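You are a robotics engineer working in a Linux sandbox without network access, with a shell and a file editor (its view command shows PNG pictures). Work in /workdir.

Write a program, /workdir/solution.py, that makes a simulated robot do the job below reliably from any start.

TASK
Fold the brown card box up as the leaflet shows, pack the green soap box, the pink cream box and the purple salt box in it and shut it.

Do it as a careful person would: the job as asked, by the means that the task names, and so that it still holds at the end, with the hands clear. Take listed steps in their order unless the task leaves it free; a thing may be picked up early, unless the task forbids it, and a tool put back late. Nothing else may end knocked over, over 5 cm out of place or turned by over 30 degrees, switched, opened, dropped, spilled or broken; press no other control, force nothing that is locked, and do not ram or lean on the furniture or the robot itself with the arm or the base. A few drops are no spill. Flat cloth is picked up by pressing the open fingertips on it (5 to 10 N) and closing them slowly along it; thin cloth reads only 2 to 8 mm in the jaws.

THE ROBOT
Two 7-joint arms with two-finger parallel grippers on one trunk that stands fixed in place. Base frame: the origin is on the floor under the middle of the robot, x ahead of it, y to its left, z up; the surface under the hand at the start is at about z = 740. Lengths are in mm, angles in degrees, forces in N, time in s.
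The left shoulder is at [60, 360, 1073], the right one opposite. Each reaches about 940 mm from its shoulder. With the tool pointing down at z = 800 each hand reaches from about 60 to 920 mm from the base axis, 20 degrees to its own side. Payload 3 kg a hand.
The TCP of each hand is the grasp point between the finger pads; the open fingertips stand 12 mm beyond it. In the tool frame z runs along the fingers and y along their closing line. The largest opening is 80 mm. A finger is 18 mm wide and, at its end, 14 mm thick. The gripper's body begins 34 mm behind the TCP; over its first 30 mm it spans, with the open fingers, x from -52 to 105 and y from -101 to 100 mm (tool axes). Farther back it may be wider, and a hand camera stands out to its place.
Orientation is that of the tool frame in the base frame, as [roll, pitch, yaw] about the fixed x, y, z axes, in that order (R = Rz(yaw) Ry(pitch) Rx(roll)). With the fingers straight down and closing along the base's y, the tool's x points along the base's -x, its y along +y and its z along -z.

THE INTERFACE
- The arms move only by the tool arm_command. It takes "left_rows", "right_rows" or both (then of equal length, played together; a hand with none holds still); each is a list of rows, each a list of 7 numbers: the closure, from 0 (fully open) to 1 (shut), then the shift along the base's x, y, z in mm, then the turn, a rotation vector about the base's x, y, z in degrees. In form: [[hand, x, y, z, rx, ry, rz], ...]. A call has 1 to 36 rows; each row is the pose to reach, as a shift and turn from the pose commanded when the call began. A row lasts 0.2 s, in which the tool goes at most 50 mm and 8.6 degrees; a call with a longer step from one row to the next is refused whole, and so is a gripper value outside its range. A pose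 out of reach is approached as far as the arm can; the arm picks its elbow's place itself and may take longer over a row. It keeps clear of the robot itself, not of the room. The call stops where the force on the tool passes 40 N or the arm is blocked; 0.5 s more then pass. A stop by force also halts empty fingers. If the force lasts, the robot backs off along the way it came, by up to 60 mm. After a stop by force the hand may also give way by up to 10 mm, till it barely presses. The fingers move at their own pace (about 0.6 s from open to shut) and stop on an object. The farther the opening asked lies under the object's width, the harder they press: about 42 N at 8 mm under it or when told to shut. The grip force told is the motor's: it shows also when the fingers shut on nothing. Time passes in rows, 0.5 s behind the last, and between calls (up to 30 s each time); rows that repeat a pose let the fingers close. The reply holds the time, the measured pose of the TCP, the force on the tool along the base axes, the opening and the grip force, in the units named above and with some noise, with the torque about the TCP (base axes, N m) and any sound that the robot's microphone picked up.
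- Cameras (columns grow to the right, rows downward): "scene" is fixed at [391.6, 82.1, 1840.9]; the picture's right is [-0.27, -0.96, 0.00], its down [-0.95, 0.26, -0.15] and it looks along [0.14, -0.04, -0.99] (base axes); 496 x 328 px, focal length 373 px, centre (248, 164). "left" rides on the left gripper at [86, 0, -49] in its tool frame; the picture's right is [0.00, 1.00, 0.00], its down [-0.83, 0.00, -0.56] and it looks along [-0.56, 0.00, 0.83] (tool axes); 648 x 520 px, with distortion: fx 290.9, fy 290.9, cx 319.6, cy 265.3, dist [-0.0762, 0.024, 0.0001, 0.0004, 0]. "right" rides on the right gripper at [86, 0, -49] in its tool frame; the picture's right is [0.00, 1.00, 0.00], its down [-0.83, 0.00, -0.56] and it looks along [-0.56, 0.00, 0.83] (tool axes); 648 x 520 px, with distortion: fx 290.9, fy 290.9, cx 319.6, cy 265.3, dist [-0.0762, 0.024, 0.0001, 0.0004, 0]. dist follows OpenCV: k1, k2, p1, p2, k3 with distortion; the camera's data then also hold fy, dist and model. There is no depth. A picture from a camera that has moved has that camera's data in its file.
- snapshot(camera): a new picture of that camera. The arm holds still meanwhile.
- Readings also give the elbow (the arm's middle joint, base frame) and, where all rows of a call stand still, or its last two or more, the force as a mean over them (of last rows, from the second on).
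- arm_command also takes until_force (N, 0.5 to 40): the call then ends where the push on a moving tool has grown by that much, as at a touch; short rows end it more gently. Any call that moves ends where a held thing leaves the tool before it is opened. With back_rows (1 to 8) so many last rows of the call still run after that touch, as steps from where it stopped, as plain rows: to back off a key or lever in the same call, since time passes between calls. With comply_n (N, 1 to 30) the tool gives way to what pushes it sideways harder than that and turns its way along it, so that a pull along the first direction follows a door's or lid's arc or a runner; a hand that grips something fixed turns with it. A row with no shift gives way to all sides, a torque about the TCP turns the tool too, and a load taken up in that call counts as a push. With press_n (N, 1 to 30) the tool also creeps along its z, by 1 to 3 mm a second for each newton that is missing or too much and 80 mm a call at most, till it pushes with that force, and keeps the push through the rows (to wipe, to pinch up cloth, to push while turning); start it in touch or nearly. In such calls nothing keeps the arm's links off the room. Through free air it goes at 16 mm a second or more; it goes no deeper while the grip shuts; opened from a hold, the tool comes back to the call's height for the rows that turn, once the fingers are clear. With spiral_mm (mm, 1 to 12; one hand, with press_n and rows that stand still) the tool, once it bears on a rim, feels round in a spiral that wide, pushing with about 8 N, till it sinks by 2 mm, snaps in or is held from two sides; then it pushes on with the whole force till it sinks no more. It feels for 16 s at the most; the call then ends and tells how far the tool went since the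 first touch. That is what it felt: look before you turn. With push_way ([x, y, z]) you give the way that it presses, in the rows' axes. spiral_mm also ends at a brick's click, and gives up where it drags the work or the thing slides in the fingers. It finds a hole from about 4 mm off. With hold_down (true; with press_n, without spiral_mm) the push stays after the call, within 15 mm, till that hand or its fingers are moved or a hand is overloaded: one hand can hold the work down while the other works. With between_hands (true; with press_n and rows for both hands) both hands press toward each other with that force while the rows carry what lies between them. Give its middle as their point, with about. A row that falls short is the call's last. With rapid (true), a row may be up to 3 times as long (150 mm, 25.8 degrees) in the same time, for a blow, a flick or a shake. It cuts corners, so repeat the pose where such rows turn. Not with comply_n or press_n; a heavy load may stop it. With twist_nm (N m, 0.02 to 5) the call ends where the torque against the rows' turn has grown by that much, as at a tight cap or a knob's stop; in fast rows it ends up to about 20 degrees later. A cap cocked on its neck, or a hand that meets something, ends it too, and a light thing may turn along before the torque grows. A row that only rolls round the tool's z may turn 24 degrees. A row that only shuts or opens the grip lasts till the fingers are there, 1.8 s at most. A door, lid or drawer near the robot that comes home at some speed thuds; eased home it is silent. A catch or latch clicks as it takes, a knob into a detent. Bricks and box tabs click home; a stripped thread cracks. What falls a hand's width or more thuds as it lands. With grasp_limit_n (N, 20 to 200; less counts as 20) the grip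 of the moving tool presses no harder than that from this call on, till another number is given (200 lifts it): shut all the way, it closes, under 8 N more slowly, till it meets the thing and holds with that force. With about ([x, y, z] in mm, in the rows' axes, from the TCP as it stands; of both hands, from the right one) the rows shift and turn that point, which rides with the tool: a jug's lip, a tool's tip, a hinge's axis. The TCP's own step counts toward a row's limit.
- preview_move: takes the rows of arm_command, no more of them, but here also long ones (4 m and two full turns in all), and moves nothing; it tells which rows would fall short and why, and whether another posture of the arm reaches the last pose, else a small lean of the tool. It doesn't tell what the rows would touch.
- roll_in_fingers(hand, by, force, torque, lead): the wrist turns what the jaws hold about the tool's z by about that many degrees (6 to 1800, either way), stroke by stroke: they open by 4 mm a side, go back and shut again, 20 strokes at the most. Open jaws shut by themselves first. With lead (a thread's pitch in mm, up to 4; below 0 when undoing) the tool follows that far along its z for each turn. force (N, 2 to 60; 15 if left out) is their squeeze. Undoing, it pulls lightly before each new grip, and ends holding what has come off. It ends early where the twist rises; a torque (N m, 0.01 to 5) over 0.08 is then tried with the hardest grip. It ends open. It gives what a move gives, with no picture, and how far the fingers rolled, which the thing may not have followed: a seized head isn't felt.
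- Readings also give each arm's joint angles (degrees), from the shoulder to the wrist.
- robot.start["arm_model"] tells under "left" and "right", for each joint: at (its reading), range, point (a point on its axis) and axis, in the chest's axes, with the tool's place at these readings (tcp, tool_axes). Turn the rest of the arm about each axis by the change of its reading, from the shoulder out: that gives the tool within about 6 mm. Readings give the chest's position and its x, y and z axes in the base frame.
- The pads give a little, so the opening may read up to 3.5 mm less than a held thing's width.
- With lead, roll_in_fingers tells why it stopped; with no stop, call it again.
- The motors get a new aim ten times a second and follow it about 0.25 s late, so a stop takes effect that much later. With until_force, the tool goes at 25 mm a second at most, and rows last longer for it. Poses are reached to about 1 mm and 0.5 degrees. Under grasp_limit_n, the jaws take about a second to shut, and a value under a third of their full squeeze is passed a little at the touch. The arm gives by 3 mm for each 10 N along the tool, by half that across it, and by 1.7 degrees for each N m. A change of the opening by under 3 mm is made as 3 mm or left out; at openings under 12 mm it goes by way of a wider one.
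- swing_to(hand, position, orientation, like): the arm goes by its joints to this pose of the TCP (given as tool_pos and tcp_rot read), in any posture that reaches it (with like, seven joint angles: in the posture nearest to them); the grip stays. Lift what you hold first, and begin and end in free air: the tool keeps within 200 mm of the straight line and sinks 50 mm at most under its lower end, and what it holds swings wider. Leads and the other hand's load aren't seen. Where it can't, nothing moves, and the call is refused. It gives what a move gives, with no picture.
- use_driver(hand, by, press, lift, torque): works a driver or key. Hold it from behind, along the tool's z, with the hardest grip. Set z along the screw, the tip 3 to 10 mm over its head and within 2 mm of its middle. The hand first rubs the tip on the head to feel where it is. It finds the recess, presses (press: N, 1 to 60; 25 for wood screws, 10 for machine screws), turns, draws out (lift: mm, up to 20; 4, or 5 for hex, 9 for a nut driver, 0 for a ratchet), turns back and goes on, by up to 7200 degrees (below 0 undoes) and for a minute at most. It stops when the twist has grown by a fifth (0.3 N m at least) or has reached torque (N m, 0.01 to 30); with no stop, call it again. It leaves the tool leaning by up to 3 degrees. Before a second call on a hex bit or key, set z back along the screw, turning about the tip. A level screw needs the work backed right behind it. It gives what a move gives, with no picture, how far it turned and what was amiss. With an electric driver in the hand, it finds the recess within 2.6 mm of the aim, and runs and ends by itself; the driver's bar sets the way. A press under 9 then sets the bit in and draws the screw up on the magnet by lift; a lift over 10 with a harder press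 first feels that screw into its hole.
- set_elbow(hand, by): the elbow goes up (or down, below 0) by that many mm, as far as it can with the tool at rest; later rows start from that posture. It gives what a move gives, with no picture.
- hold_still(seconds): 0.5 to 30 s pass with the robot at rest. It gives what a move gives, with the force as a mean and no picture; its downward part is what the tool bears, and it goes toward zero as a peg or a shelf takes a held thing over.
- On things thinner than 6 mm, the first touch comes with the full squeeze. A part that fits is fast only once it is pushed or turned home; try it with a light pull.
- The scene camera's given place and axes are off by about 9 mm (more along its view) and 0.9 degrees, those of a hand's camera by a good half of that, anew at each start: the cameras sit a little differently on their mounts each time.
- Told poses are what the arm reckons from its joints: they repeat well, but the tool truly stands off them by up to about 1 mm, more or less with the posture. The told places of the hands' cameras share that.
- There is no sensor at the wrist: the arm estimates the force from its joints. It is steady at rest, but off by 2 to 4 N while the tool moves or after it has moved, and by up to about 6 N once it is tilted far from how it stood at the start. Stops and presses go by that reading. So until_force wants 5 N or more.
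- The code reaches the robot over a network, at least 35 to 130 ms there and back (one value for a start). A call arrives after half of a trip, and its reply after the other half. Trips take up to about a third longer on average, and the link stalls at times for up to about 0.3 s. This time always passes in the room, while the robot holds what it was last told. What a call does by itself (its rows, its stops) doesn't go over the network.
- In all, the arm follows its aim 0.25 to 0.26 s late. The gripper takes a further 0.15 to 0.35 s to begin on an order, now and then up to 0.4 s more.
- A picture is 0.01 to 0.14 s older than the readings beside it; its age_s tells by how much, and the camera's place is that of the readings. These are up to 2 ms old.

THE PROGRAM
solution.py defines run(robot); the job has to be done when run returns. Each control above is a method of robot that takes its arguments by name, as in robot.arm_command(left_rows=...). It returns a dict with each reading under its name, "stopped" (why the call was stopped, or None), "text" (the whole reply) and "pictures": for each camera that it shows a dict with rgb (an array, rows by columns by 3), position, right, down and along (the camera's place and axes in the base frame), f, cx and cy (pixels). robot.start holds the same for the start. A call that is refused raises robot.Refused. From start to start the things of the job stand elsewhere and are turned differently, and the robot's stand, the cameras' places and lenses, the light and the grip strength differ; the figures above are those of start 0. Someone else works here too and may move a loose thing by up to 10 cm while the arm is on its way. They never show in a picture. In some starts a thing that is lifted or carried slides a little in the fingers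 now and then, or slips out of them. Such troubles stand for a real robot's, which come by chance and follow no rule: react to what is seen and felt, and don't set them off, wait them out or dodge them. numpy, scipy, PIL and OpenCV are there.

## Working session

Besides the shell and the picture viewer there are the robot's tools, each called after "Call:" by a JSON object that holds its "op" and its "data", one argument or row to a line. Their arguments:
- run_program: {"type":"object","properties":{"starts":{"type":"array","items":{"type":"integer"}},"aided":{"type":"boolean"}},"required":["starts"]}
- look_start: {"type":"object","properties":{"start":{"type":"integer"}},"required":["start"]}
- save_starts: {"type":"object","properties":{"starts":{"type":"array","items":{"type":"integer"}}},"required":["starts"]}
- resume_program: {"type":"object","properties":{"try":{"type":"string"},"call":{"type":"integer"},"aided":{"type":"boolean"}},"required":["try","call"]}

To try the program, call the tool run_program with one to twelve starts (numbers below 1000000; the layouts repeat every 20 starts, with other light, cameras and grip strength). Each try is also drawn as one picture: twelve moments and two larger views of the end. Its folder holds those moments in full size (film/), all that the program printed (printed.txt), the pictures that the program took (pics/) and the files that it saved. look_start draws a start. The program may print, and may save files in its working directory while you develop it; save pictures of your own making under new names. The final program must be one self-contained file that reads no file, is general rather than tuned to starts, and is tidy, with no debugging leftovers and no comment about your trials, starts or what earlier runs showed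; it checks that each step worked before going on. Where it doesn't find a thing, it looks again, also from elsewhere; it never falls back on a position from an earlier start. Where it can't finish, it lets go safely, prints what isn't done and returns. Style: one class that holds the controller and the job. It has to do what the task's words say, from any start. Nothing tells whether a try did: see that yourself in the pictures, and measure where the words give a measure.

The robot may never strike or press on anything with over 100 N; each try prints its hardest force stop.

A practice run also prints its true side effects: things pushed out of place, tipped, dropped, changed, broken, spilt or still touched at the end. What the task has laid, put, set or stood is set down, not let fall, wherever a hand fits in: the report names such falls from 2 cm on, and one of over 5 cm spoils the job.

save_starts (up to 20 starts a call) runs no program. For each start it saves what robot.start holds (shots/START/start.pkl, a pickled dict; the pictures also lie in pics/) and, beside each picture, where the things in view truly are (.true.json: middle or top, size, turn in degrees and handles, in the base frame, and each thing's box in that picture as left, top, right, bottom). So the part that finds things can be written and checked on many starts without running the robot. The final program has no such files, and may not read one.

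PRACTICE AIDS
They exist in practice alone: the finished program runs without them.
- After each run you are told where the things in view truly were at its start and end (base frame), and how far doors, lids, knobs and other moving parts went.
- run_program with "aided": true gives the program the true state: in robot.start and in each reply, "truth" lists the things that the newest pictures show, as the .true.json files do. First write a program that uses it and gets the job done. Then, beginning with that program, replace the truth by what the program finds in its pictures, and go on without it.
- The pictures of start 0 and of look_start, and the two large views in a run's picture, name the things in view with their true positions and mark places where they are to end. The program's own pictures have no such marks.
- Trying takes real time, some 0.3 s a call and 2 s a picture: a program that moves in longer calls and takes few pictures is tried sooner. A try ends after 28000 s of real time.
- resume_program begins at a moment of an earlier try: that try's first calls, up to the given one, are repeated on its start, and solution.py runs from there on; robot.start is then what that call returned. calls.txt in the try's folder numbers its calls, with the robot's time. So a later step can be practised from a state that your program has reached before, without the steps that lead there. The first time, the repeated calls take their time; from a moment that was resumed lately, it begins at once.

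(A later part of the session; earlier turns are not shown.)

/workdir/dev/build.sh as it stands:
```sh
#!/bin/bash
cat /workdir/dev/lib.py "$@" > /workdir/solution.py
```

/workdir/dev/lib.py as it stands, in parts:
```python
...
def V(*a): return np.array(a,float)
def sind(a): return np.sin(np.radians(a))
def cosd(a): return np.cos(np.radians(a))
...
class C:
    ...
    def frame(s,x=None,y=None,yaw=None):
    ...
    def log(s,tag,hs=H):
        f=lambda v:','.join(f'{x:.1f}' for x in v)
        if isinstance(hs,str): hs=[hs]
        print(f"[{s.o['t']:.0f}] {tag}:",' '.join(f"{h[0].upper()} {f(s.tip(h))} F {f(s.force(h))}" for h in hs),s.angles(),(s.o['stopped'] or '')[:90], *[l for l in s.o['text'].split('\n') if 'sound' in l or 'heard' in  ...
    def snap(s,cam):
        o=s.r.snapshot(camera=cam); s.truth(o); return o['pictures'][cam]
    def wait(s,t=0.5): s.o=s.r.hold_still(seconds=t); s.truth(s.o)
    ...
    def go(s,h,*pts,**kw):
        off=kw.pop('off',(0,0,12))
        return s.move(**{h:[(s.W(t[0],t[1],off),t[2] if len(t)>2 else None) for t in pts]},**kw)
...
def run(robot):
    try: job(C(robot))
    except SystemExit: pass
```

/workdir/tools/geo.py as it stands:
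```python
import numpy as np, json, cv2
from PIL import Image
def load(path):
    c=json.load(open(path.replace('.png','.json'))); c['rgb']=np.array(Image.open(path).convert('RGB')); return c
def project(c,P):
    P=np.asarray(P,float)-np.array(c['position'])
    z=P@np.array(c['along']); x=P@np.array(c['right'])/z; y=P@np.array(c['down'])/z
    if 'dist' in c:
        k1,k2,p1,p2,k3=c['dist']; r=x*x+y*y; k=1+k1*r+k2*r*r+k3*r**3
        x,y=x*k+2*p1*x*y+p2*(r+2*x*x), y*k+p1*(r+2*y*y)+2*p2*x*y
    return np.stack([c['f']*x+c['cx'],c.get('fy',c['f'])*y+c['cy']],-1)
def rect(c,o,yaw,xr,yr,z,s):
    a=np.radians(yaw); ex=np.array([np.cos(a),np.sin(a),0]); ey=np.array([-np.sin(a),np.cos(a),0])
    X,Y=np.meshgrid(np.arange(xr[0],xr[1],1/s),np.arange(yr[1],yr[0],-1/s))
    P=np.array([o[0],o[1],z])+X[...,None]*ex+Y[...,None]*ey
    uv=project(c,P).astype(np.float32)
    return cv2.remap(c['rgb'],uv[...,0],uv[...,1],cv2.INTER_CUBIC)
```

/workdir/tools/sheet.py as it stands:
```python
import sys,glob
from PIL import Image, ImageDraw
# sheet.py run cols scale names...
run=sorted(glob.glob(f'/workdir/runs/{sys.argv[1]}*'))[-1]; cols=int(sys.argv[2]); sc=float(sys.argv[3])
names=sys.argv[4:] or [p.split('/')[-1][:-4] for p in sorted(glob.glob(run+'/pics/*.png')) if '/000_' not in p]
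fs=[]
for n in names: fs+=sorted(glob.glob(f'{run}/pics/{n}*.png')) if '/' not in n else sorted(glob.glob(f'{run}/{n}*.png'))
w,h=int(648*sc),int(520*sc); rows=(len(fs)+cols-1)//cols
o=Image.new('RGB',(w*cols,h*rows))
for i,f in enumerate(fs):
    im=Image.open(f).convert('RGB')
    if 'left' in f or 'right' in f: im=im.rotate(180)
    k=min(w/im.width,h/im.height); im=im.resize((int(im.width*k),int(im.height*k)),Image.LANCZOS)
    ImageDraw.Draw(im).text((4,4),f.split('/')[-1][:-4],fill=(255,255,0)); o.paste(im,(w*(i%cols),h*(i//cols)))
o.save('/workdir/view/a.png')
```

Call:
{"op": "resume_program", "data": {
  "try": "014_start15",
  "call": 38,
  "aided": true
}}

```text
start 15: the program ran to its end; ended at 88 s after 12 calls; force stops 0; side effects: post box is still touched; picture: runs/015_start15/film.png
truly, at the start (base frame, mm): brown card box middle [584.0, 67.0, 741.0], turned 1.0 degrees; green soap box middle [480.0, -239.0, 751.0], turned 173.0 degrees; brown card box inside top [584.0, 69.0, 743.0], turned 1.0 degrees; pink cream box middle [620.0, -201.0, 751.0], turned 9.0 degrees; purple salt box middle [636.0, -338.0, 751.0], turned -67.0 degrees; brown card box back wall middle [582.0, 188.0, 741.0], turned to -0.0 degrees (shut 90.0, open 0.0); brown card box right back ear middle [697.0, 187.0, 741.0], turned to 0.0 degrees (shut 90.0, open 0.0); brown card box lid middle [580.0, 303.0, 741.0], turned to 0.0 degrees (shut 90.0, open 0.0); brown card box right lid wing middle [685.0, 309.0, 741.0], turned to 0.0 degrees (shut 90.0, open 0.0); brown card box right side middle [700.0, 69.0, 741.0], turned to -0.0 degrees (shut 90.0, open 0.0); leaflet middle [875.0, 302.0, 873.0], turned -96.0 degrees; brown card box left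 back ear middle [466.0, 183.0, 741.0], turned to 0.0 degrees (shut 90.0, open 0.0); brown card box left lid wing middle [475.0, 305.0, 741.0], turned to 0.0 degrees (shut 90.0, open 0.0); brown card box left side middle [468.0, 65.0, 741.0], turned to 0.0 degrees (shut 90.0, open 0.0); brown card box lid flap middle [578.0, 414.0, 741.0], turned to 0.0 degrees (shut 90.0, open 0.0); brown card box front wall middle [586.0, -54.0, 741.0], turned to -0.0 degrees (shut 90.0, open 0.0)
truly, at the end (base frame, mm): brown card box middle [591.0, 66.0, 741.0], turned -2.0 degrees; green soap box middle [480.0, -239.0, 751.0], turned 173.0 degrees; brown card box inside top [591.0, 67.0, 743.0], turned -2.0 degrees; pink cream box middle [620.0, -201.0, 751.0], turned 9.0 degrees; purple salt box middle [636.0, -338.0, 751.0], turned -67.0 degrees; brown card box front wall middle [586.0, -55.0, 741.0], turned to 0.0 degrees (shut 90.0, open 0.0); brown card box left back ear middle [501.0, 187.0, 770.0], turned to -6.6 degrees (shut 90.0, open 0.0); brown card box left side middle [500.0, 69.0, 770.0], turned to 81.0 degrees (shut 90.0, open 0.0); brown card box left front ear middle [492.0, -48.0, 770.0], turned to -6.6 degrees (shut 90.0, open 0.0); brown card box wall top middle [585.0, -87.0, 742.0], turned to -0.0 degrees (shut 90.0, open 0.0); brown card box inner wall middle [584.0, -119.0, 742.0], turned to -0.0 degrees (shut 90.0, open 0.0); brown card box right side middle [706.0, 61.0, 742.0], turned to 0.0 degrees (shut 90.0, open 0.0); brown card box right front ear middle [702.0, -56.0, 742.0], turned to 0.0 degrees (shut 90.0, open 0.0); brown card box back wall middle [596.0, 186.0, 742.0], turned to 0.1 degrees (shut 90.0, open 0.0); brown card box left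 lid wing middle [495.0, 309.0, 742.0], turned to 0.0 degrees (shut 90.0, open 0.0); brown card box lid middle [600.0, 302.0, 742.0], turned to -0.1 degrees (shut 90.0, open 0.0)
truly, parts that move: brown card box back wall turns from 90 (shut) to 0 (open) degrees: -0 at the start, -0 to 0.1 on the way, 0.1 at the end; brown card box right back ear turns from 90 (shut) to 0 (open) degrees: 0 at the start, 0 to 0 on the way, 0 at the end; brown card box lid turns from 90 (shut) to 0 (open) degrees: 0 at the start, -0.1 to 0 on the way, -0.1 at the end; brown card box right lid wing turns from 90 (shut) to 0 (open) degrees: 0 at the start, 0 to 0 on the way, 0 at the end; brown card box right side turns from 90 (shut) to 0 (open) degrees: -0 at the start, -0 to -0 on the way, 0 at the end; brown card box left back ear turns from 90 (shut) to 0 (open) degrees: 0 at the start, -17.4 to 0 on the way, -6.6 at the end; brown card box left lid wing turns from 90 (shut) to 0 (open) degrees: 0 at the start, 0 to 0 on the way, 0 at the end; brown card box left side turns from 90 (shut) to 0 (open) degrees: 0 at the start, 0 to 144 on the way, 81 at the end
frame 589.6 66.4 -1.49
[59] back: L -153.7,80.3,47.9 F 3.0,-1.7,1.4 LS=65 box=590,66,741 y-1 t0 
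[62] wait: L -153.7,80.3,47.8 F 3.0,-1.7,1.5 LS=65 box=590,66,741 y-1 t0 
[65] to 135: L -68.1,79.7,37.1 F -6.3,-2.4,2.4 R -25.2,-54.9,5.2 F 3.0,-1.9,22.0 LS=134 box=590,66,741 y-1 t0 
[66] back: L -153.4,80.1,47.8 F -0.1,-0.5,1.3 LS=69 box=590,66,741 y-1 t0 
[69] to 135: L -67.9,79.7,37.1 F -2.4,0.9,3.7 R -25.3,-54.9,5.2 F 2.8,-2.1,21.6 LS=134 box=590,66,741 y-1 t0 
[76] held: L -67.9,79.7,37.1 F -2.2,0.8,3.7 R -25.3,-54.9,5.2 F 2.7,-2.0,21.8 LS=134 box=590,66,741 y-1 t0 
[78] back: L -152.7,79.2,48.2 F 0.9,-1.5,1.5 LS=79 box=590,66,741 y-1 t0 
[82] to 155: L -58.2,79.0,28.6 F -11.8,1.5,15.8 R -24.9,-55.3,5.2 F 4.8,-1.1,21.0 LS=144 LFE=-17 LBE=-17 box=591,66,741 y-2 t0 
[84] back: L -153.3,79.6,47.6 F 1.9,-1.0,1.8 LS=81 LFE=-7 LBE=-7 box=591,66,741 y-2 t0 
[88] wait: L -153.4,79.5,47.8 F 1.9,-1.0,1.9 LS=81 LFE=-7 LBE=-7 box=591,66,741 y-2 t0
```

```bash
cd /workdir
cat > dev/e4.py <<'E'
def job(c):
    c.frame()
    off=(0,14,12); R=(90,10,0); Y=80
    def arc(th,pre=0):
        if th<=90: return V(-86.5-(58.5-pre)*cosd(th)-1.5*sind(th),Y,max(2,58.5*sind(th)-min(4+th*0.12,10)))
        return V(-86.5-48.5*cosd(th)-1.5*sind(th),Y,1.5+48.5*sind(th)-1.5*cosd(th))
    def release(top):
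        c.go('left',*[(arc(t,-4),R) for t in np.arange(top-15,70,-15)],(V(-140,Y,48),R),off=off); c.log('back','left')
    for top,hold in ((135,8),(135,20)):
        ths=list(np.arange(75,top-3,15))+[top]
        c.go('left',*[(arc(t),R) for t in ths],off=off,step=20); c.log(f'to {top}')
        t0=time.time()
        if hold: c.wait(hold); c.log('held'); print(time.time()-t0)
        release(top)
    c.wait(10); c.log('wait','left')
    c.snap('left');c.snap('right')
E
dev/build.sh dev/e4.py; tail -9 runs/015*/calls.txt
```

```text
42 66.2 s arm_command
43 69.2 s arm_command
44 75.8 s hold_still
45 78.1 s arm_command
46 81.6 s arm_command
47 83.6 s arm_command
48 88.2 s hold_still
49 88.3 s snapshot
50 88.4 s snapshot
```

Call:
{"op": "resume_program", "data": {
  "try": "015_start15",
  "call": 45,
  "aided": true
}}

```text
start 15: the program ran to its end; ended at 125 s after 9 calls; force stops 0; side effects: post box is still touched; picture: runs/016_start15/film.png
truly, at the start (base frame, mm): brown card box middle [584.0, 67.0, 741.0], turned 1.0 degrees; green soap box middle [480.0, -239.0, 751.0], turned 173.0 degrees; brown card box inside top [584.0, 69.0, 743.0], turned 1.0 degrees; pink cream box middle [620.0, -201.0, 751.0], turned 9.0 degrees; purple salt box middle [636.0, -338.0, 751.0], turned -67.0 degrees; brown card box back wall middle [582.0, 188.0, 741.0], turned to -0.0 degrees (shut 90.0, open 0.0); brown card box right back ear middle [697.0, 187.0, 741.0], turned to 0.0 degrees (shut 90.0, open 0.0); brown card box lid middle [580.0, 303.0, 741.0], turned to 0.0 degrees (shut 90.0, open 0.0); brown card box right lid wing middle [685.0, 309.0, 741.0], turned to 0.0 degrees (shut 90.0, open 0.0); brown card box right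 side middle [700.0, 69.0, 741.0], turned to -0.0 degrees (shut 90.0, open 0.0); leaflet middle [875.0, 302.0, 873.0], turned -96.0 degrees; brown card box left back ear middle [466.0, 183.0, 741.0], turned to 0.0 degrees (shut 90.0, open 0.0); brown card box left lid wing middle [475.0, 305.0, 741.0], turned to 0.0 degrees (shut 90.0, open 0.0); brown card box left side middle [468.0, 65.0, 741.0], turned to 0.0 degrees (shut 90.0, open 0.0); brown card box lid flap middle [578.0, 414.0, 741.0], turned to 0.0 degrees (shut 90.0, open 0.0); brown card box front wall middle [586.0, -54.0, 741.0], turned to -0.0 degrees (shut 90.0, open 0.0)
truly, at the end (base frame, mm): brown card box middle [590.0, 66.0, 741.0], turned -2.0 degrees; green soap box middle [480.0, -239.0, 751.0], turned 173.0 degrees; brown card box inside top [590.0, 68.0, 743.0], turned -2.0 degrees; pink cream box middle [620.0, -201.0, 751.0], turned 9.0 degrees; purple salt box middle [636.0, -338.0, 751.0], turned -67.0 degrees; brown card box front wall middle [586.0, -54.0, 741.0], turned to 0.0 degrees (shut 90.0, open 0.0); brown card box left back ear middle [501.0, 187.0, 770.0], turned to -0.5 degrees (shut 90.0, open 0.0); brown card box left side middle [498.0, 69.0, 770.0], turned to 79.8 degrees (shut 90.0, open 0.0); brown card box left front ear middle [495.0, -48.0, 770.0], turned to -0.5 degrees (shut 90.0, open 0.0); brown card box wall top middle [585.0, -87.0, 742.0], turned to -0.0 degrees (shut 90.0, open 0.0); brown card box inner wall middle [584.0, -119.0, 742.0], turned to -0.0 degrees (shut 90.0, open 0.0); brown card box right side middle [705.0, 63.0, 742.0], turned to 0.0 degrees (shut 90.0, open 0.0); brown card box right front ear middle [702.0, -54.0, 742.0], turned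 to 0.0 degrees (shut 90.0, open 0.0); brown card box back wall middle [593.0, 187.0, 741.0], turned to 0.0 degrees (shut 90.0, open 0.0); brown card box left lid wing middle [492.0, 309.0, 741.0], turned to 0.0 degrees (shut 90.0, open 0.0); brown card box lid middle [597.0, 303.0, 742.0], turned to -0.0 degrees (shut 90.0, open 0.0)
truly, parts that move: brown card box back wall turns from 90 (shut) to 0 (open) degrees: -0 at the start, -0 to -0 on the way, 0 at the end; brown card box right back ear turns from 90 (shut) to 0 (open) degrees: 0 at the start, 0 to 0 on the way, 0 at the end; brown card box lid turns from 90 (shut) to 0 (open) degrees: 0 at the start, 0 to 0 on the way, -0 at the end; brown card box right lid wing turns from 90 (shut) to 0 (open) degrees: 0 at the start, 0 to 0 on the way, 0 at the end; brown card box right side turns from 90 (shut) to 0 (open) degrees: -0 at the start, -0 to -0 on the way, 0 at the end; brown card box left back ear turns from 90 (shut) to 0 (open) degrees: 0 at the start, -0.5 to 0 on the way, -0.5 at the end; brown card box left lid wing turns from 90 (shut) to 0 (open) degrees: 0 at the start, 0 to 0 on the way, 0 at the end; brown card box left side turns from 90 (shut) to 0 (open) degrees: 0 at the start, 0 to 134.5 on the way, 79.8 at the end
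frame 589.6 66.4 -1.49
[80] to 135: L -68.4,79.5,36.2 F -3.8,-1.9,3.2 R -25.3,-54.9,5.2 F 2.6,-1.9,22.2 LS=134 box=590,66,741 y-1 t0 
[88] held: L -68.1,79.6,36.3 F -3.2,-1.7,3.1 R -25.3,-54.8,5.2 F 3.0,-1.6,21.9 LS=134 box=590,66,741 y-2 t0 
13.821336030960083
[90] back: L -154.5,80.0,48.1 F 0.6,-0.6,0.7 LS=80 box=590,66,741 y-2 t0 
[92] to 135: L -68.3,79.5,36.9 F -4.3,-0.8,1.1 R -25.4,-54.8,5.2 F 1.9,-1.6,22.6 LS=134 box=590,66,741 y-2 t0 
[112] held: L -67.8,79.6,37.2 F -3.6,-0.6,1.2 R -25.4,-54.7,5.2 F 2.8,-1.8,21.8 LS=134 box=590,66,741 y-2 t0 
36.58677005767822
[114] back: L -154.4,80.3,48.0 F 2.7,-0.8,2.4 LS=80 box=590,66,741 y-2 t0 
[125] wait: L -154.1,80.1,48.0 F 2.7,-0.5,2.6 LS=80 box=590,66,741 y-2 t0
```

```bash
cd /workdir; python3 - <<'E'
import sys; sys.path.insert(0,'tools')
from geo import *
ims=[]
for n,p in (('002',(520,60,950)),('007',(520,0,930)),('005',(520,60,950))):
    c=load(f'runs/004_start4/pics/{n}_right.png'); s=2.0
    X,Z=np.meshgrid(np.arange(-130,130,1/s),np.arange(170,-30,-1/s))
    P=np.stack([p[0]+X,p[1]+0*X,p[2]+Z],-1); uv=project(c,P).astype(np.float32)
    im=cv2.remap(c['rgb'],uv[...,0],uv[...,1],cv2.INTER_CUBIC); im=(255*(im/255.)**0.7).astype(np.uint8)
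    for x in range(-120,121,20):
        for z in range(-20,161,20): cv2.circle(im,(int((x+130)*s),int((170-z)*s)),1,(255,0,0) if x and z else (0,255,0),-1)
    ims.append(im)
Image.fromarray(np.hstack(ims)).save('view/a.png')
E
```

```text
(no output)
```

View /workdir/view/a.png

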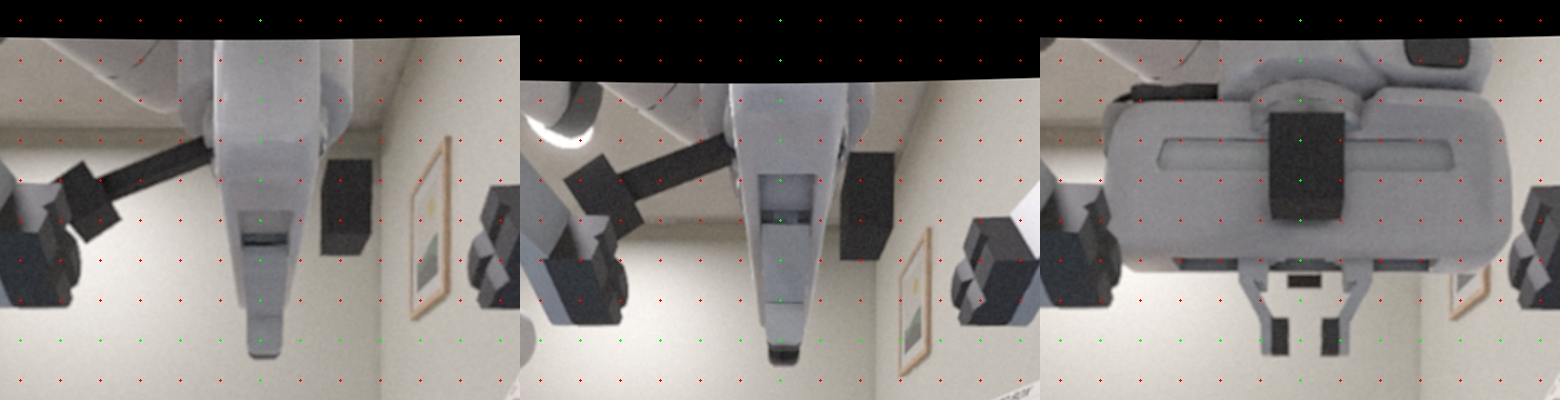

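```bash
cd /workdir && ls && cat dev/lib.py && ls dev runs
```

```text
dev
pics
runs
shots
solution.py
start0
tools
view
import numpy as np, json, time
from scipy.spatial.transform import Rotation as Rot
H=('left','right')
def V(*a): return np.array(a,float)
def sind(a): return np.sin(np.radians(a))
def cosd(a): return np.cos(np.radians(a))
def Rz(a): return Rot.from_euler('z',a,degrees=True)
def rot(a): return Rot.from_euler('xyz',[a[2]+180,a[1],a[0]],degrees=True)   # a = heading, tilt, roll
SHORT={'left side':'LS','right side':'RS','left front ear':'LFE','right front ear':'RFE','left back ear':'LBE','right back ear':'RBE','front wall':'FW','wall top':'WT','inner wall':'IW','back wall':'BW','lid':'LID','left lid wing':'LW','right lid wing':'RW','lid flap':'FL'}
class C:
    def __init__(s,robot):
        s.r=robot; s.o=robot.start; s.T={}
        s.q={'left':V(0,0,0,105,0,0),'right':V(0,0,0,255,0,0)};s.g={}
        for h in H: s.sync(h); s.g[h]=min(1,max(0,round(1-s.o[h+'_finger_gap']/80,2)))
        s.truth(s.o); s.bo=V(0,0,0); s.yaw=0; s.bR=Rz(0)
    def truth(s,o):
        s.fresh=set()
        for t in o.get('truth') or []: s.T[t['name']]=t; s.fresh.add(t['name'])
    def frame(s,x=None,y=None,yaw=None):
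        if x is None:
            b=s.T['brown card box']; A=[(0,0)]; B=[b['centre'][:2]]
            for k,q in {'left side':(-86.5,0),'right side':(86.5,0),'front wall':(0,-91.5),'back wall':(0,91.5)}.items():
                if 'brown card box '+k in s.fresh: A.append(q); B.append(s.T['brown card box '+k]['pivot'][:2])
            A=V(*A)@[1,1j]; B=V(*B)@[1,1j]
            z=((B-B.mean())*np.conj(A-A.mean())).sum()+8000*np.exp(1j*np.radians(b['yaw'])); z/=abs(z); o=B.mean()-z*A.mean()
            x,y,yaw=o.real,o.imag,np.degrees(np.angle(z)); print('frame',round(x,1),round(y,1),round(yaw,2))
        s.bo=V(x,y,740); s.yaw=yaw; s.bR=Rz(yaw)
    def meas(s,h):
        r,p,y=s.o[h+'_tcp_rot']; y+=360*round((s.q[h][3]-y)/360)
        return V(*s.o[h+'_tool_pos'],y,p,r%360-180)
    def sync(s,h): s.q[h]=s.meas(h)
    def W(s,p,a,off=(0,0,12)):
        a=V(*a,0,0)[:3]+[s.yaw,0,0]
        return V(*(s.bo+s.bR.apply(p)-rot(a).apply(off)),*a)
    def tip(s,h,off=(0,0,12)):
        q=s.meas(h); return s.bR.inv().apply(q[:3]+rot(q[3:]).apply(off)-s.bo)
    def force(s,h): return s.bR.inv().apply(s.o[h+'_ft_force'])
    def ang(s,k):
        return s.T['brown card box '+{v:n for n,v in SHORT.items()}[k]]['now']
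    def angles(s):
        a=' '.join(f"{v}={s.T['brown card box '+k]['now']:.0f}" for k,v in SHORT.items() if 'brown card box '+k in s.fresh and abs(s.T['brown card box '+k]['now'])>0.9)
        b=s.T.get('brown card box')
        return a+(f" box={b['centre'][0]:.0f},{b['centre'][1]:.0f},{b['centre'][2]:.0f} y{b['yaw']:.0f} t{b['tilt']}" if 'brown card box' in s.fresh else '')
    def log(s,tag,hs=H):
        f=lambda v:','.join(f'{x:.1f}' for x in v)
        if isinstance(hs,str): hs=[hs]
        print(f"[{s.o['t']:.0f}] {tag}:",' '.join(f"{h[0].upper()} {f(s.tip(h))} F {f(s.force(h))}" for h in hs),s.angles(),(s.o['stopped'] or '')[:90], *[l for l in s.o['text'].split('\n') if 'sound' in l or 'heard' in l or 'short' in l])
    def snap(s,cam):
        o=s.r.snapshot(camera=cam); s.truth(o); return o['pictures'][cam]
    def wait(s,t=0.5): s.o=s.r.hold_still(seconds=t); s.truth(s.o)
    def move(s,left=None,right=None,step=40,turn=7,**kw):
        "each: list of q or (q,g) world waypoints"
        ways={h:[t if isinstance(t,tuple) else (t,None) for t in w] for h,w in (('left',left),('right',right)) if w is not None}
        n=max(len(w) for w in ways.values()); rows={h:[] for h in ways}
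        cur={h:(s.q[h],s.g[h]) for h in ways}
        for i in range(n):
            seg={}
            for h,w in ways.items():
                q,g=w[min(i,len(w)-1)]; seg[h]=(q-cur[h][0],cur[h][1] if g is None else g)
            m=max(int(max(np.linalg.norm(d[:3])/step,np.linalg.norm(d[3:])/turn)-1e-6)+1 for d,g in seg.values())
            for h,(d,g) in seg.items():
                rows[h]+=[(cur[h][0]+d*k/m,g) for k in range(1,m+1)]; cur[h]=rows[h][-1]
        N=len(next(iter(rows.values()))); i=0
        while i<N:
            j=i+1
            while j<N and j-i<36 and all(np.abs(rows[h][j][0]-s.q[h])[3:].sum()<150 for h in ways): j+=1
            a={h+'_rows':[[float(g),*map(float,(q-s.q[h])[:3]),*map(float,(rot(q[3:])*rot(s.q[h][3:]).inv()).as_rotvec(degrees=True))] for q,g in rows[h][i:j]] for h in ways}
            s.o=s.r.arm_command(**a,**kw); s.truth(s.o)
            for h in ways: s.q[h],s.g[h]=rows[h][j-1]
            short='out of reach' in s.o['text']
            if s.o['stopped'] or short:
                for h in ways: s.sync(h)
                if short or 'as much as was asked' not in s.o['stopped']:
                    s.log('!!'); print(s.o['text'].split('\n')[-1]); raise SystemExit
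                break
            i=j
        return s.o
    def go(s,h,*pts,**kw):
        off=kw.pop('off',(0,0,12))
        return s.move(**{h:[(s.W(t[0],t[1],off),t[2] if len(t)>2 else None) for t in pts]},**kw)
    def rel(s,h,d,**kw):
        return s.move(**{h:[s.q[h]+V(*s.bR.apply(d),0,0,0)]},**kw)
def run(robot):
    try: job(C(robot))
    except SystemExit: pass
dev:
build.sh
e1.py
e2.py
e3.py
e4.py
lib.py

runs:
002_start1
003_start4
004_start4
005_start4
006_start4
007_start4
008_start15
009_start15
010_start15
011_start15
012_start15
013_start15
014_start15
015_start15
016_start15
```

```bash
cd /workdir && cat dev/e3.py; echo ------; cat dev/e4.py; echo -----; cat tools/geo.py tools/sheet.py; cat dev/build.sh; ls runs/016_start15 runs/016_start15/film; cat runs/015_start15/printed.txt
```

```text
def job(c):
    c.frame()
    off=(0,14,12); R=(90,0,0); Y=78
    def arc(th,r=58.5,dz=0.1): return V(-86.5-r*cosd(th)-1.5*sind(th),Y,0.6+58*sind(th)-th*dz)
    c.rel('right',(-3,-1.5,-1.5)); c.log('bias')
    c.go('left',(V(-147,Y,6),R),(V(-147,Y,1),R),off=off,step=10); c.log('down','left')
    for x in (-143,-141,-139.5,-138,-136.5,-135):
        c.go('left',(V(x,Y,0.8),R),off=off,step=2); c.log('push')
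        if c.force('left')[0]<-9: break
    r=-86.5-x
    c.go('left',*[(arc(t,r),R) for t in (2,5,8,12)],off=off); c.log('lift')
    for th in (20,30,45):
        c.go('left',*[(arc(t,r),R) for t in (th-5,th)],off=off); c.log('lift')
    c.rel('left',(-25,0,0)); c.log('off','left')
    c.wait(1); c.log('wait','left')
------
def job(c):
    c.frame()
    off=(0,14,12); R=(90,10,0); Y=80
    def arc(th,pre=0):
        if th<=90: return V(-86.5-(58.5-pre)*cosd(th)-1.5*sind(th),Y,max(2,58.5*sind(th)-min(4+th*0.12,10)))
        return V(-86.5-48.5*cosd(th)-1.5*sind(th),Y,1.5+48.5*sind(th)-1.5*cosd(th))
    def release(top):
        c.go('left',*[(arc(t,-4),R) for t in np.arange(top-15,70,-15)],(V(-140,Y,48),R),off=off); c.log('back','left')
    for top,hold in ((135,8),(135,20)):
        ths=list(np.arange(75,top-3,15))+[top]
        c.go('left',*[(arc(t),R) for t in ths],off=off,step=20); c.log(f'to {top}')
        t0=time.time()
        if hold: c.wait(hold); c.log('held'); print(time.time()-t0)
        release(top)
    c.wait(10); c.log('wait','left')
    c.snap('left');c.snap('right')
-----
import numpy as np, json, cv2
from PIL import Image
def load(path):
    c=json.load(open(path.replace('.png','.json'))); c['rgb']=np.array(Image.open(path).convert('RGB')); return c
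def project(c,P):
    P=np.asarray(P,float)-np.array(c['position'])
    z=P@np.array(c['along']); x=P@np.array(c['right'])/z; y=P@np.array(c['down'])/z
    if 'dist' in c:
        k1,k2,p1,p2,k3=c['dist']; r=x*x+y*y; k=1+k1*r+k2*r*r+k3*r**3
        x,y=x*k+2*p1*x*y+p2*(r+2*x*x), y*k+p1*(r+2*y*y)+2*p2*x*y
    return np.stack([c['f']*x+c['cx'],c.get('fy',c['f'])*y+c['cy']],-1)
def rect(c,o,yaw,xr,yr,z,s):
    a=np.radians(yaw); ex=np.array([np.cos(a),np.sin(a),0]); ey=np.array([-np.sin(a),np.cos(a),0])
    X,Y=np.meshgrid(np.arange(xr[0],xr[1],1/s),np.arange(yr[1],yr[0],-1/s))
    P=np.array([o[0],o[1],z])+X[...,None]*ex+Y[...,None]*ey
    uv=project(c,P).astype(np.float32)
    return cv2.remap(c['rgb'],uv[...,0],uv[...,1],cv2.INTER_CUBIC)
import sys,glob
from PIL import Image, ImageDraw
# sheet.py run cols scale names...
run=sorted(glob.glob(f'/workdir/runs/{sys.argv[1]}*'))[-1]; cols=int(sys.argv[2]); sc=float(sys.argv[3])
names=sys.argv[4:] or [p.split('/')[-1][:-4] for p in sorted(glob.glob(run+'/pics/*.png')) if '/000_' not in p]
fs=[]
for n in names: fs+=sorted(glob.glob(f'{run}/pics/{n}*.png')) if '/' not in n else sorted(glob.glob(f'{run}/{n}*.png'))
w,h=int(648*sc),int(520*sc); rows=(len(fs)+cols-1)//cols
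o=Image.new('RGB',(w*cols,h*rows))
for i,f in enumerate(fs):
    im=Image.open(f).convert('RGB')
    if 'left' in f or 'right' in f: im=im.rotate(180)
    k=min(w/im.width,h/im.height); im=im.resize((int(im.width*k),int(im.height*k)),Image.LANCZOS)
    ImageDraw.Draw(im).text((4,4),f.split('/')[-1][:-4],fill=(255,255,0)); o.paste(im,(w*(i%cols),h*(i//cols)))
o.save('/workdir/view/a.png')
#!/bin/bash
cat /workdir/dev/lib.py "$@" > /workdir/solution.py
runs/016_start15:
calls.txt
film
film.png
pics
printed.txt
solution.py

runs/016_start15/film:
00_57s.png
01_62s.png
02_62s.png
03_69s.png
04_76s.png
05_76s.png
06_88s.png
07_88s.png
08_112s.png
09_125s.png
10_125s.png
11_125s.png
frame 589.6 66.4 -1.49
[59] back: L -153.7,80.3,47.9 F 3.0,-1.7,1.4 LS=65 box=590,66,741 y-1 t0 
[62] wait: L -153.7,80.3,47.8 F 3.0,-1.7,1.5 LS=65 box=590,66,741 y-1 t0 
[65] to 135: L -68.1,79.7,37.1 F -6.3,-2.4,2.4 R -25.2,-54.9,5.2 F 3.0,-1.9,22.0 LS=134 box=590,66,741 y-1 t0 
[66] back: L -153.4,80.1,47.8 F -0.1,-0.5,1.3 LS=69 box=590,66,741 y-1 t0 
[69] to 135: L -67.9,79.7,37.1 F -2.4,0.9,3.7 R -25.3,-54.9,5.2 F 2.8,-2.1,21.6 LS=134 box=590,66,741 y-1 t0 
[76] held: L -67.9,79.7,37.1 F -2.2,0.8,3.7 R -25.3,-54.9,5.2 F 2.7,-2.0,21.8 LS=134 box=590,66,741 y-1 t0 
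[78] back: L -152.7,79.2,48.2 F 0.9,-1.5,1.5 LS=79 box=590,66,741 y-1 t0 
[82] to 155: L -58.2,79.0,28.6 F -11.8,1.5,15.8 R -24.9,-55.3,5.2 F 4.8,-1.1,21.0 LS=144 LFE=-17 LBE=-17 box=591,66,741 y-2 t0 
[84] back: L -153.3,79.6,47.6 F 1.9,-1.0,1.8 LS=81 LFE=-7 LBE=-7 box=591,66,741 y-2 t0 
[88] wait: L -153.4,79.5,47.8 F 1.9,-1.0,1.9 LS=81 LFE=-7 LBE=-7 box=591,66,741 y-2 t0 
```

View /workdir/start0/pics/000_scene.png

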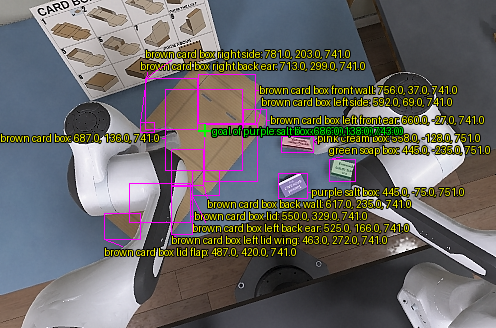

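```bash
cd /workdir && cat shots/15/pics/*scene.true.json | head -150; ls view
```

```text
{"time_s": 0.0, "things": [{"name": "brown card box", "centre": [584.0, 67.0, 741.0], "size": [173.0, 183.0, 3.0], "yaw": 1.0, "tilt": 0, "foot_top_z": [740.0, 743.0], "box": [169, 159, 271, 223]}, {"name": "green soap box", "centre": [480.0, -239.0, 751.0], "size": [75.0, 48.0, 22.0], "yaw": 173.0, "tilt": 0, "foot_top_z": [740.0, 762.0], "box": [251, 262, 299, 303]}, {"name": "brown card box inside", "top": [584.0, 69.0, 743.0], "size": [146.0, 146.0], "yaw": 1.0}, {"name": "pink cream box", "centre": [620.0, -201.0, 751.0], "size": [95.0, 30.0, 22.0], "yaw": 9.0, "tilt": 0, "foot_top_z": [740.0, 762.0], "box": [292, 219, 330, 257]}, {"name": "purple salt box", "centre": [636.0, -338.0, 751.0], "size": [70.0, 45.0, 22.0], "yaw": -67.0, "tilt": 0, "foot_top_z": [740.0, 762.0], "box": [347, 255, 390, 290]}, {"name": "brown card box back wall", "centre": [582.0, 188.0, 741.0], "moves": "turns", "axis": [1.0, 0.02, 0.0], "pivot": [582.0, 159.0, 741.0], "now": -0.0, "shut_open": [90.0, 0.0], "box": [157, 150, 223, 185]}, {"name": "brown card box right back ear", "centre": [697.0, 187.0, 741.0], "handles": [[693.0, 209.0, 741.0]], "moves": "turns", "axis": [1.0, 0.02, 0.0], "pivot": [699.0, 157.0, 741.0], "now": 0.0, "shut_open": [90.0, 0.0], "box": [212, 144, 240, 159]}, {"name": "brown card box lid", "centre": [580.0, 303.0, 741.0], "moves": "turns", "axis": [1.0, 0.02, 0.0], "pivot": [581.0, 217.0, 741.0], "now": 0.0, "shut_open": [90.0, 0.0], "box": [124, 127, 209, 174]}, {"name": "brown card box right lid wing", "centre": [685.0, 309.0, 741.0], "handles": [[703.0, 323.0, 741.0]], "moves": "turns", "axis": [0.02, -1.0, 0.0], "pivot": [662.0, 305.0, 741.0], "now": 0.0, "shut_open":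 [90.0, 0.0], "box": [176, 125, 212, 150]}, {"name": "brown card box right side", "centre": [700.0, 69.0, 741.0], "moves": "turns", "axis": [0.02, -1.0, 0.0], "pivot": [671.0, 69.0, 741.0], "now": -0.0, "shut_open": [90.0, 0.0], "box": [225, 152, 287, 191]}, {"name": "leaflet", "centre": [875.0, 302.0, 873.0], "size": [420.0, 193.0, 265.0], "yaw": -96.0, "tilt": 0, "foot_top_z": [740.0, 1005.0], "box": [189, 13, 317, 156]}, {"name": "brown card box left back ear", "centre": [466.0, 183.0, 741.0], "handles": [[477.0, 205.0, 741.0]], "moves": "turns", "axis": [1.0, 0.02, 0.0], "pivot": [466.0, 153.0, 741.0], "now": 0.0, "shut_open": [90.0, 0.0], "box": [141, 175, 168, 195]}, {"name": "brown card box left lid wing", "centre": [475.0, 305.0, 741.0], "handles": [[455.0, 319.0, 741.0]], "moves": "turns", "axis": [-0.02, 1.0, 0.0], "pivot": [498.0, 302.0, 741.0], "now": 0.0, "shut_open": [90.0, 0.0], "box": [113, 147, 157, 175]}, {"name": "brown card box left side", "centre": [468.0, 65.0, 741.0], "moves": "turns", "axis": [-0.02, 1.0, 0.0], "pivot": [498.0, 66.0, 741.0], "now": 0.0, "shut_open": [90.0, 0.0], "box": [150, 186, 214, 235]}, {"name": "brown card box lid flap", "centre": [578.0, 414.0, 741.0], "handles": [[577.0, 432.0, 741.0]], "moves": "turns", "axis": [1.0, 0.02, 0.0], "pivot": [578.0, 390.0, 741.0], "now": 0.0, "shut_open": [90.0, 0.0], "box": [121, 122, 172, 146]}, {"name": "brown card box front wall", "centre": [586.0, -54.0, 741.0], "moves": "turns", "axis": [-1.0, -0.02, 0.0], "pivot": [586.0, -24.0, 741.0], "now": -0.0, "shut_open": [90.0, 0.0], "box": [215, 191, 289, 238]}]}a.png
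l006.png
l008.png
l010.png
l013.png
scenes0.png
scenes1.png
```

```bash
cd /workdir && ls shots/*/pics | head -20; ls runs/002_start1/pics runs/003_start4/pics runs/004_start4/pics; python3 -c "
from PIL import Image
import glob
for f in glob.glob('view/*.png'): print(f, Image.open(f).size)"
```

```text
shots/0/pics:
000_left.json
000_left.png
000_left.true.json
000_right.json
000_right.png
000_right.true.json
000_scene.json
000_scene.png
000_scene.true.json

shots/1/pics:
000_left.json
000_left.png
000_left.true.json
000_right.json
000_right.png
000_right.true.json
000_scene.json
000_scene.png
runs/002_start1/pics:
000_left.json
000_left.png
000_right.json
000_right.png
000_scene.json
000_scene.png

runs/003_start4/pics:
000_left.json
000_left.png
000_right.json
000_right.png
000_scene.json
000_scene.png
003_left.json
003_left.png
006_left.json
006_left.png
008_left.json
008_left.png
010_left.json
010_left.png
013_left.json
013_left.png
015_left.json
015_left.png
017_left.json
017_left.png
019_left.json
019_left.png

runs/004_start4/pics:
000_left.json
000_left.png
000_right.json
000_right.png
000_scene.json
000_scene.png
002_right.json
002_right.png
005_right.json
005_right.png
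007_right.json
007_right.png
010_right.json
010_right.png
019_left.json
019_left.png
020_right.json
020_right.png
021_scene.json
021_scene.png
view/scenes0.png (1488, 1312)
view/l006.png (1296, 1040)
view/a.png (1560, 400)
view/l010.png (1296, 1040)
view/l008.png (1296, 1040)
view/l013.png (1296, 1040)
view/scenes1.png (1488, 984)
```

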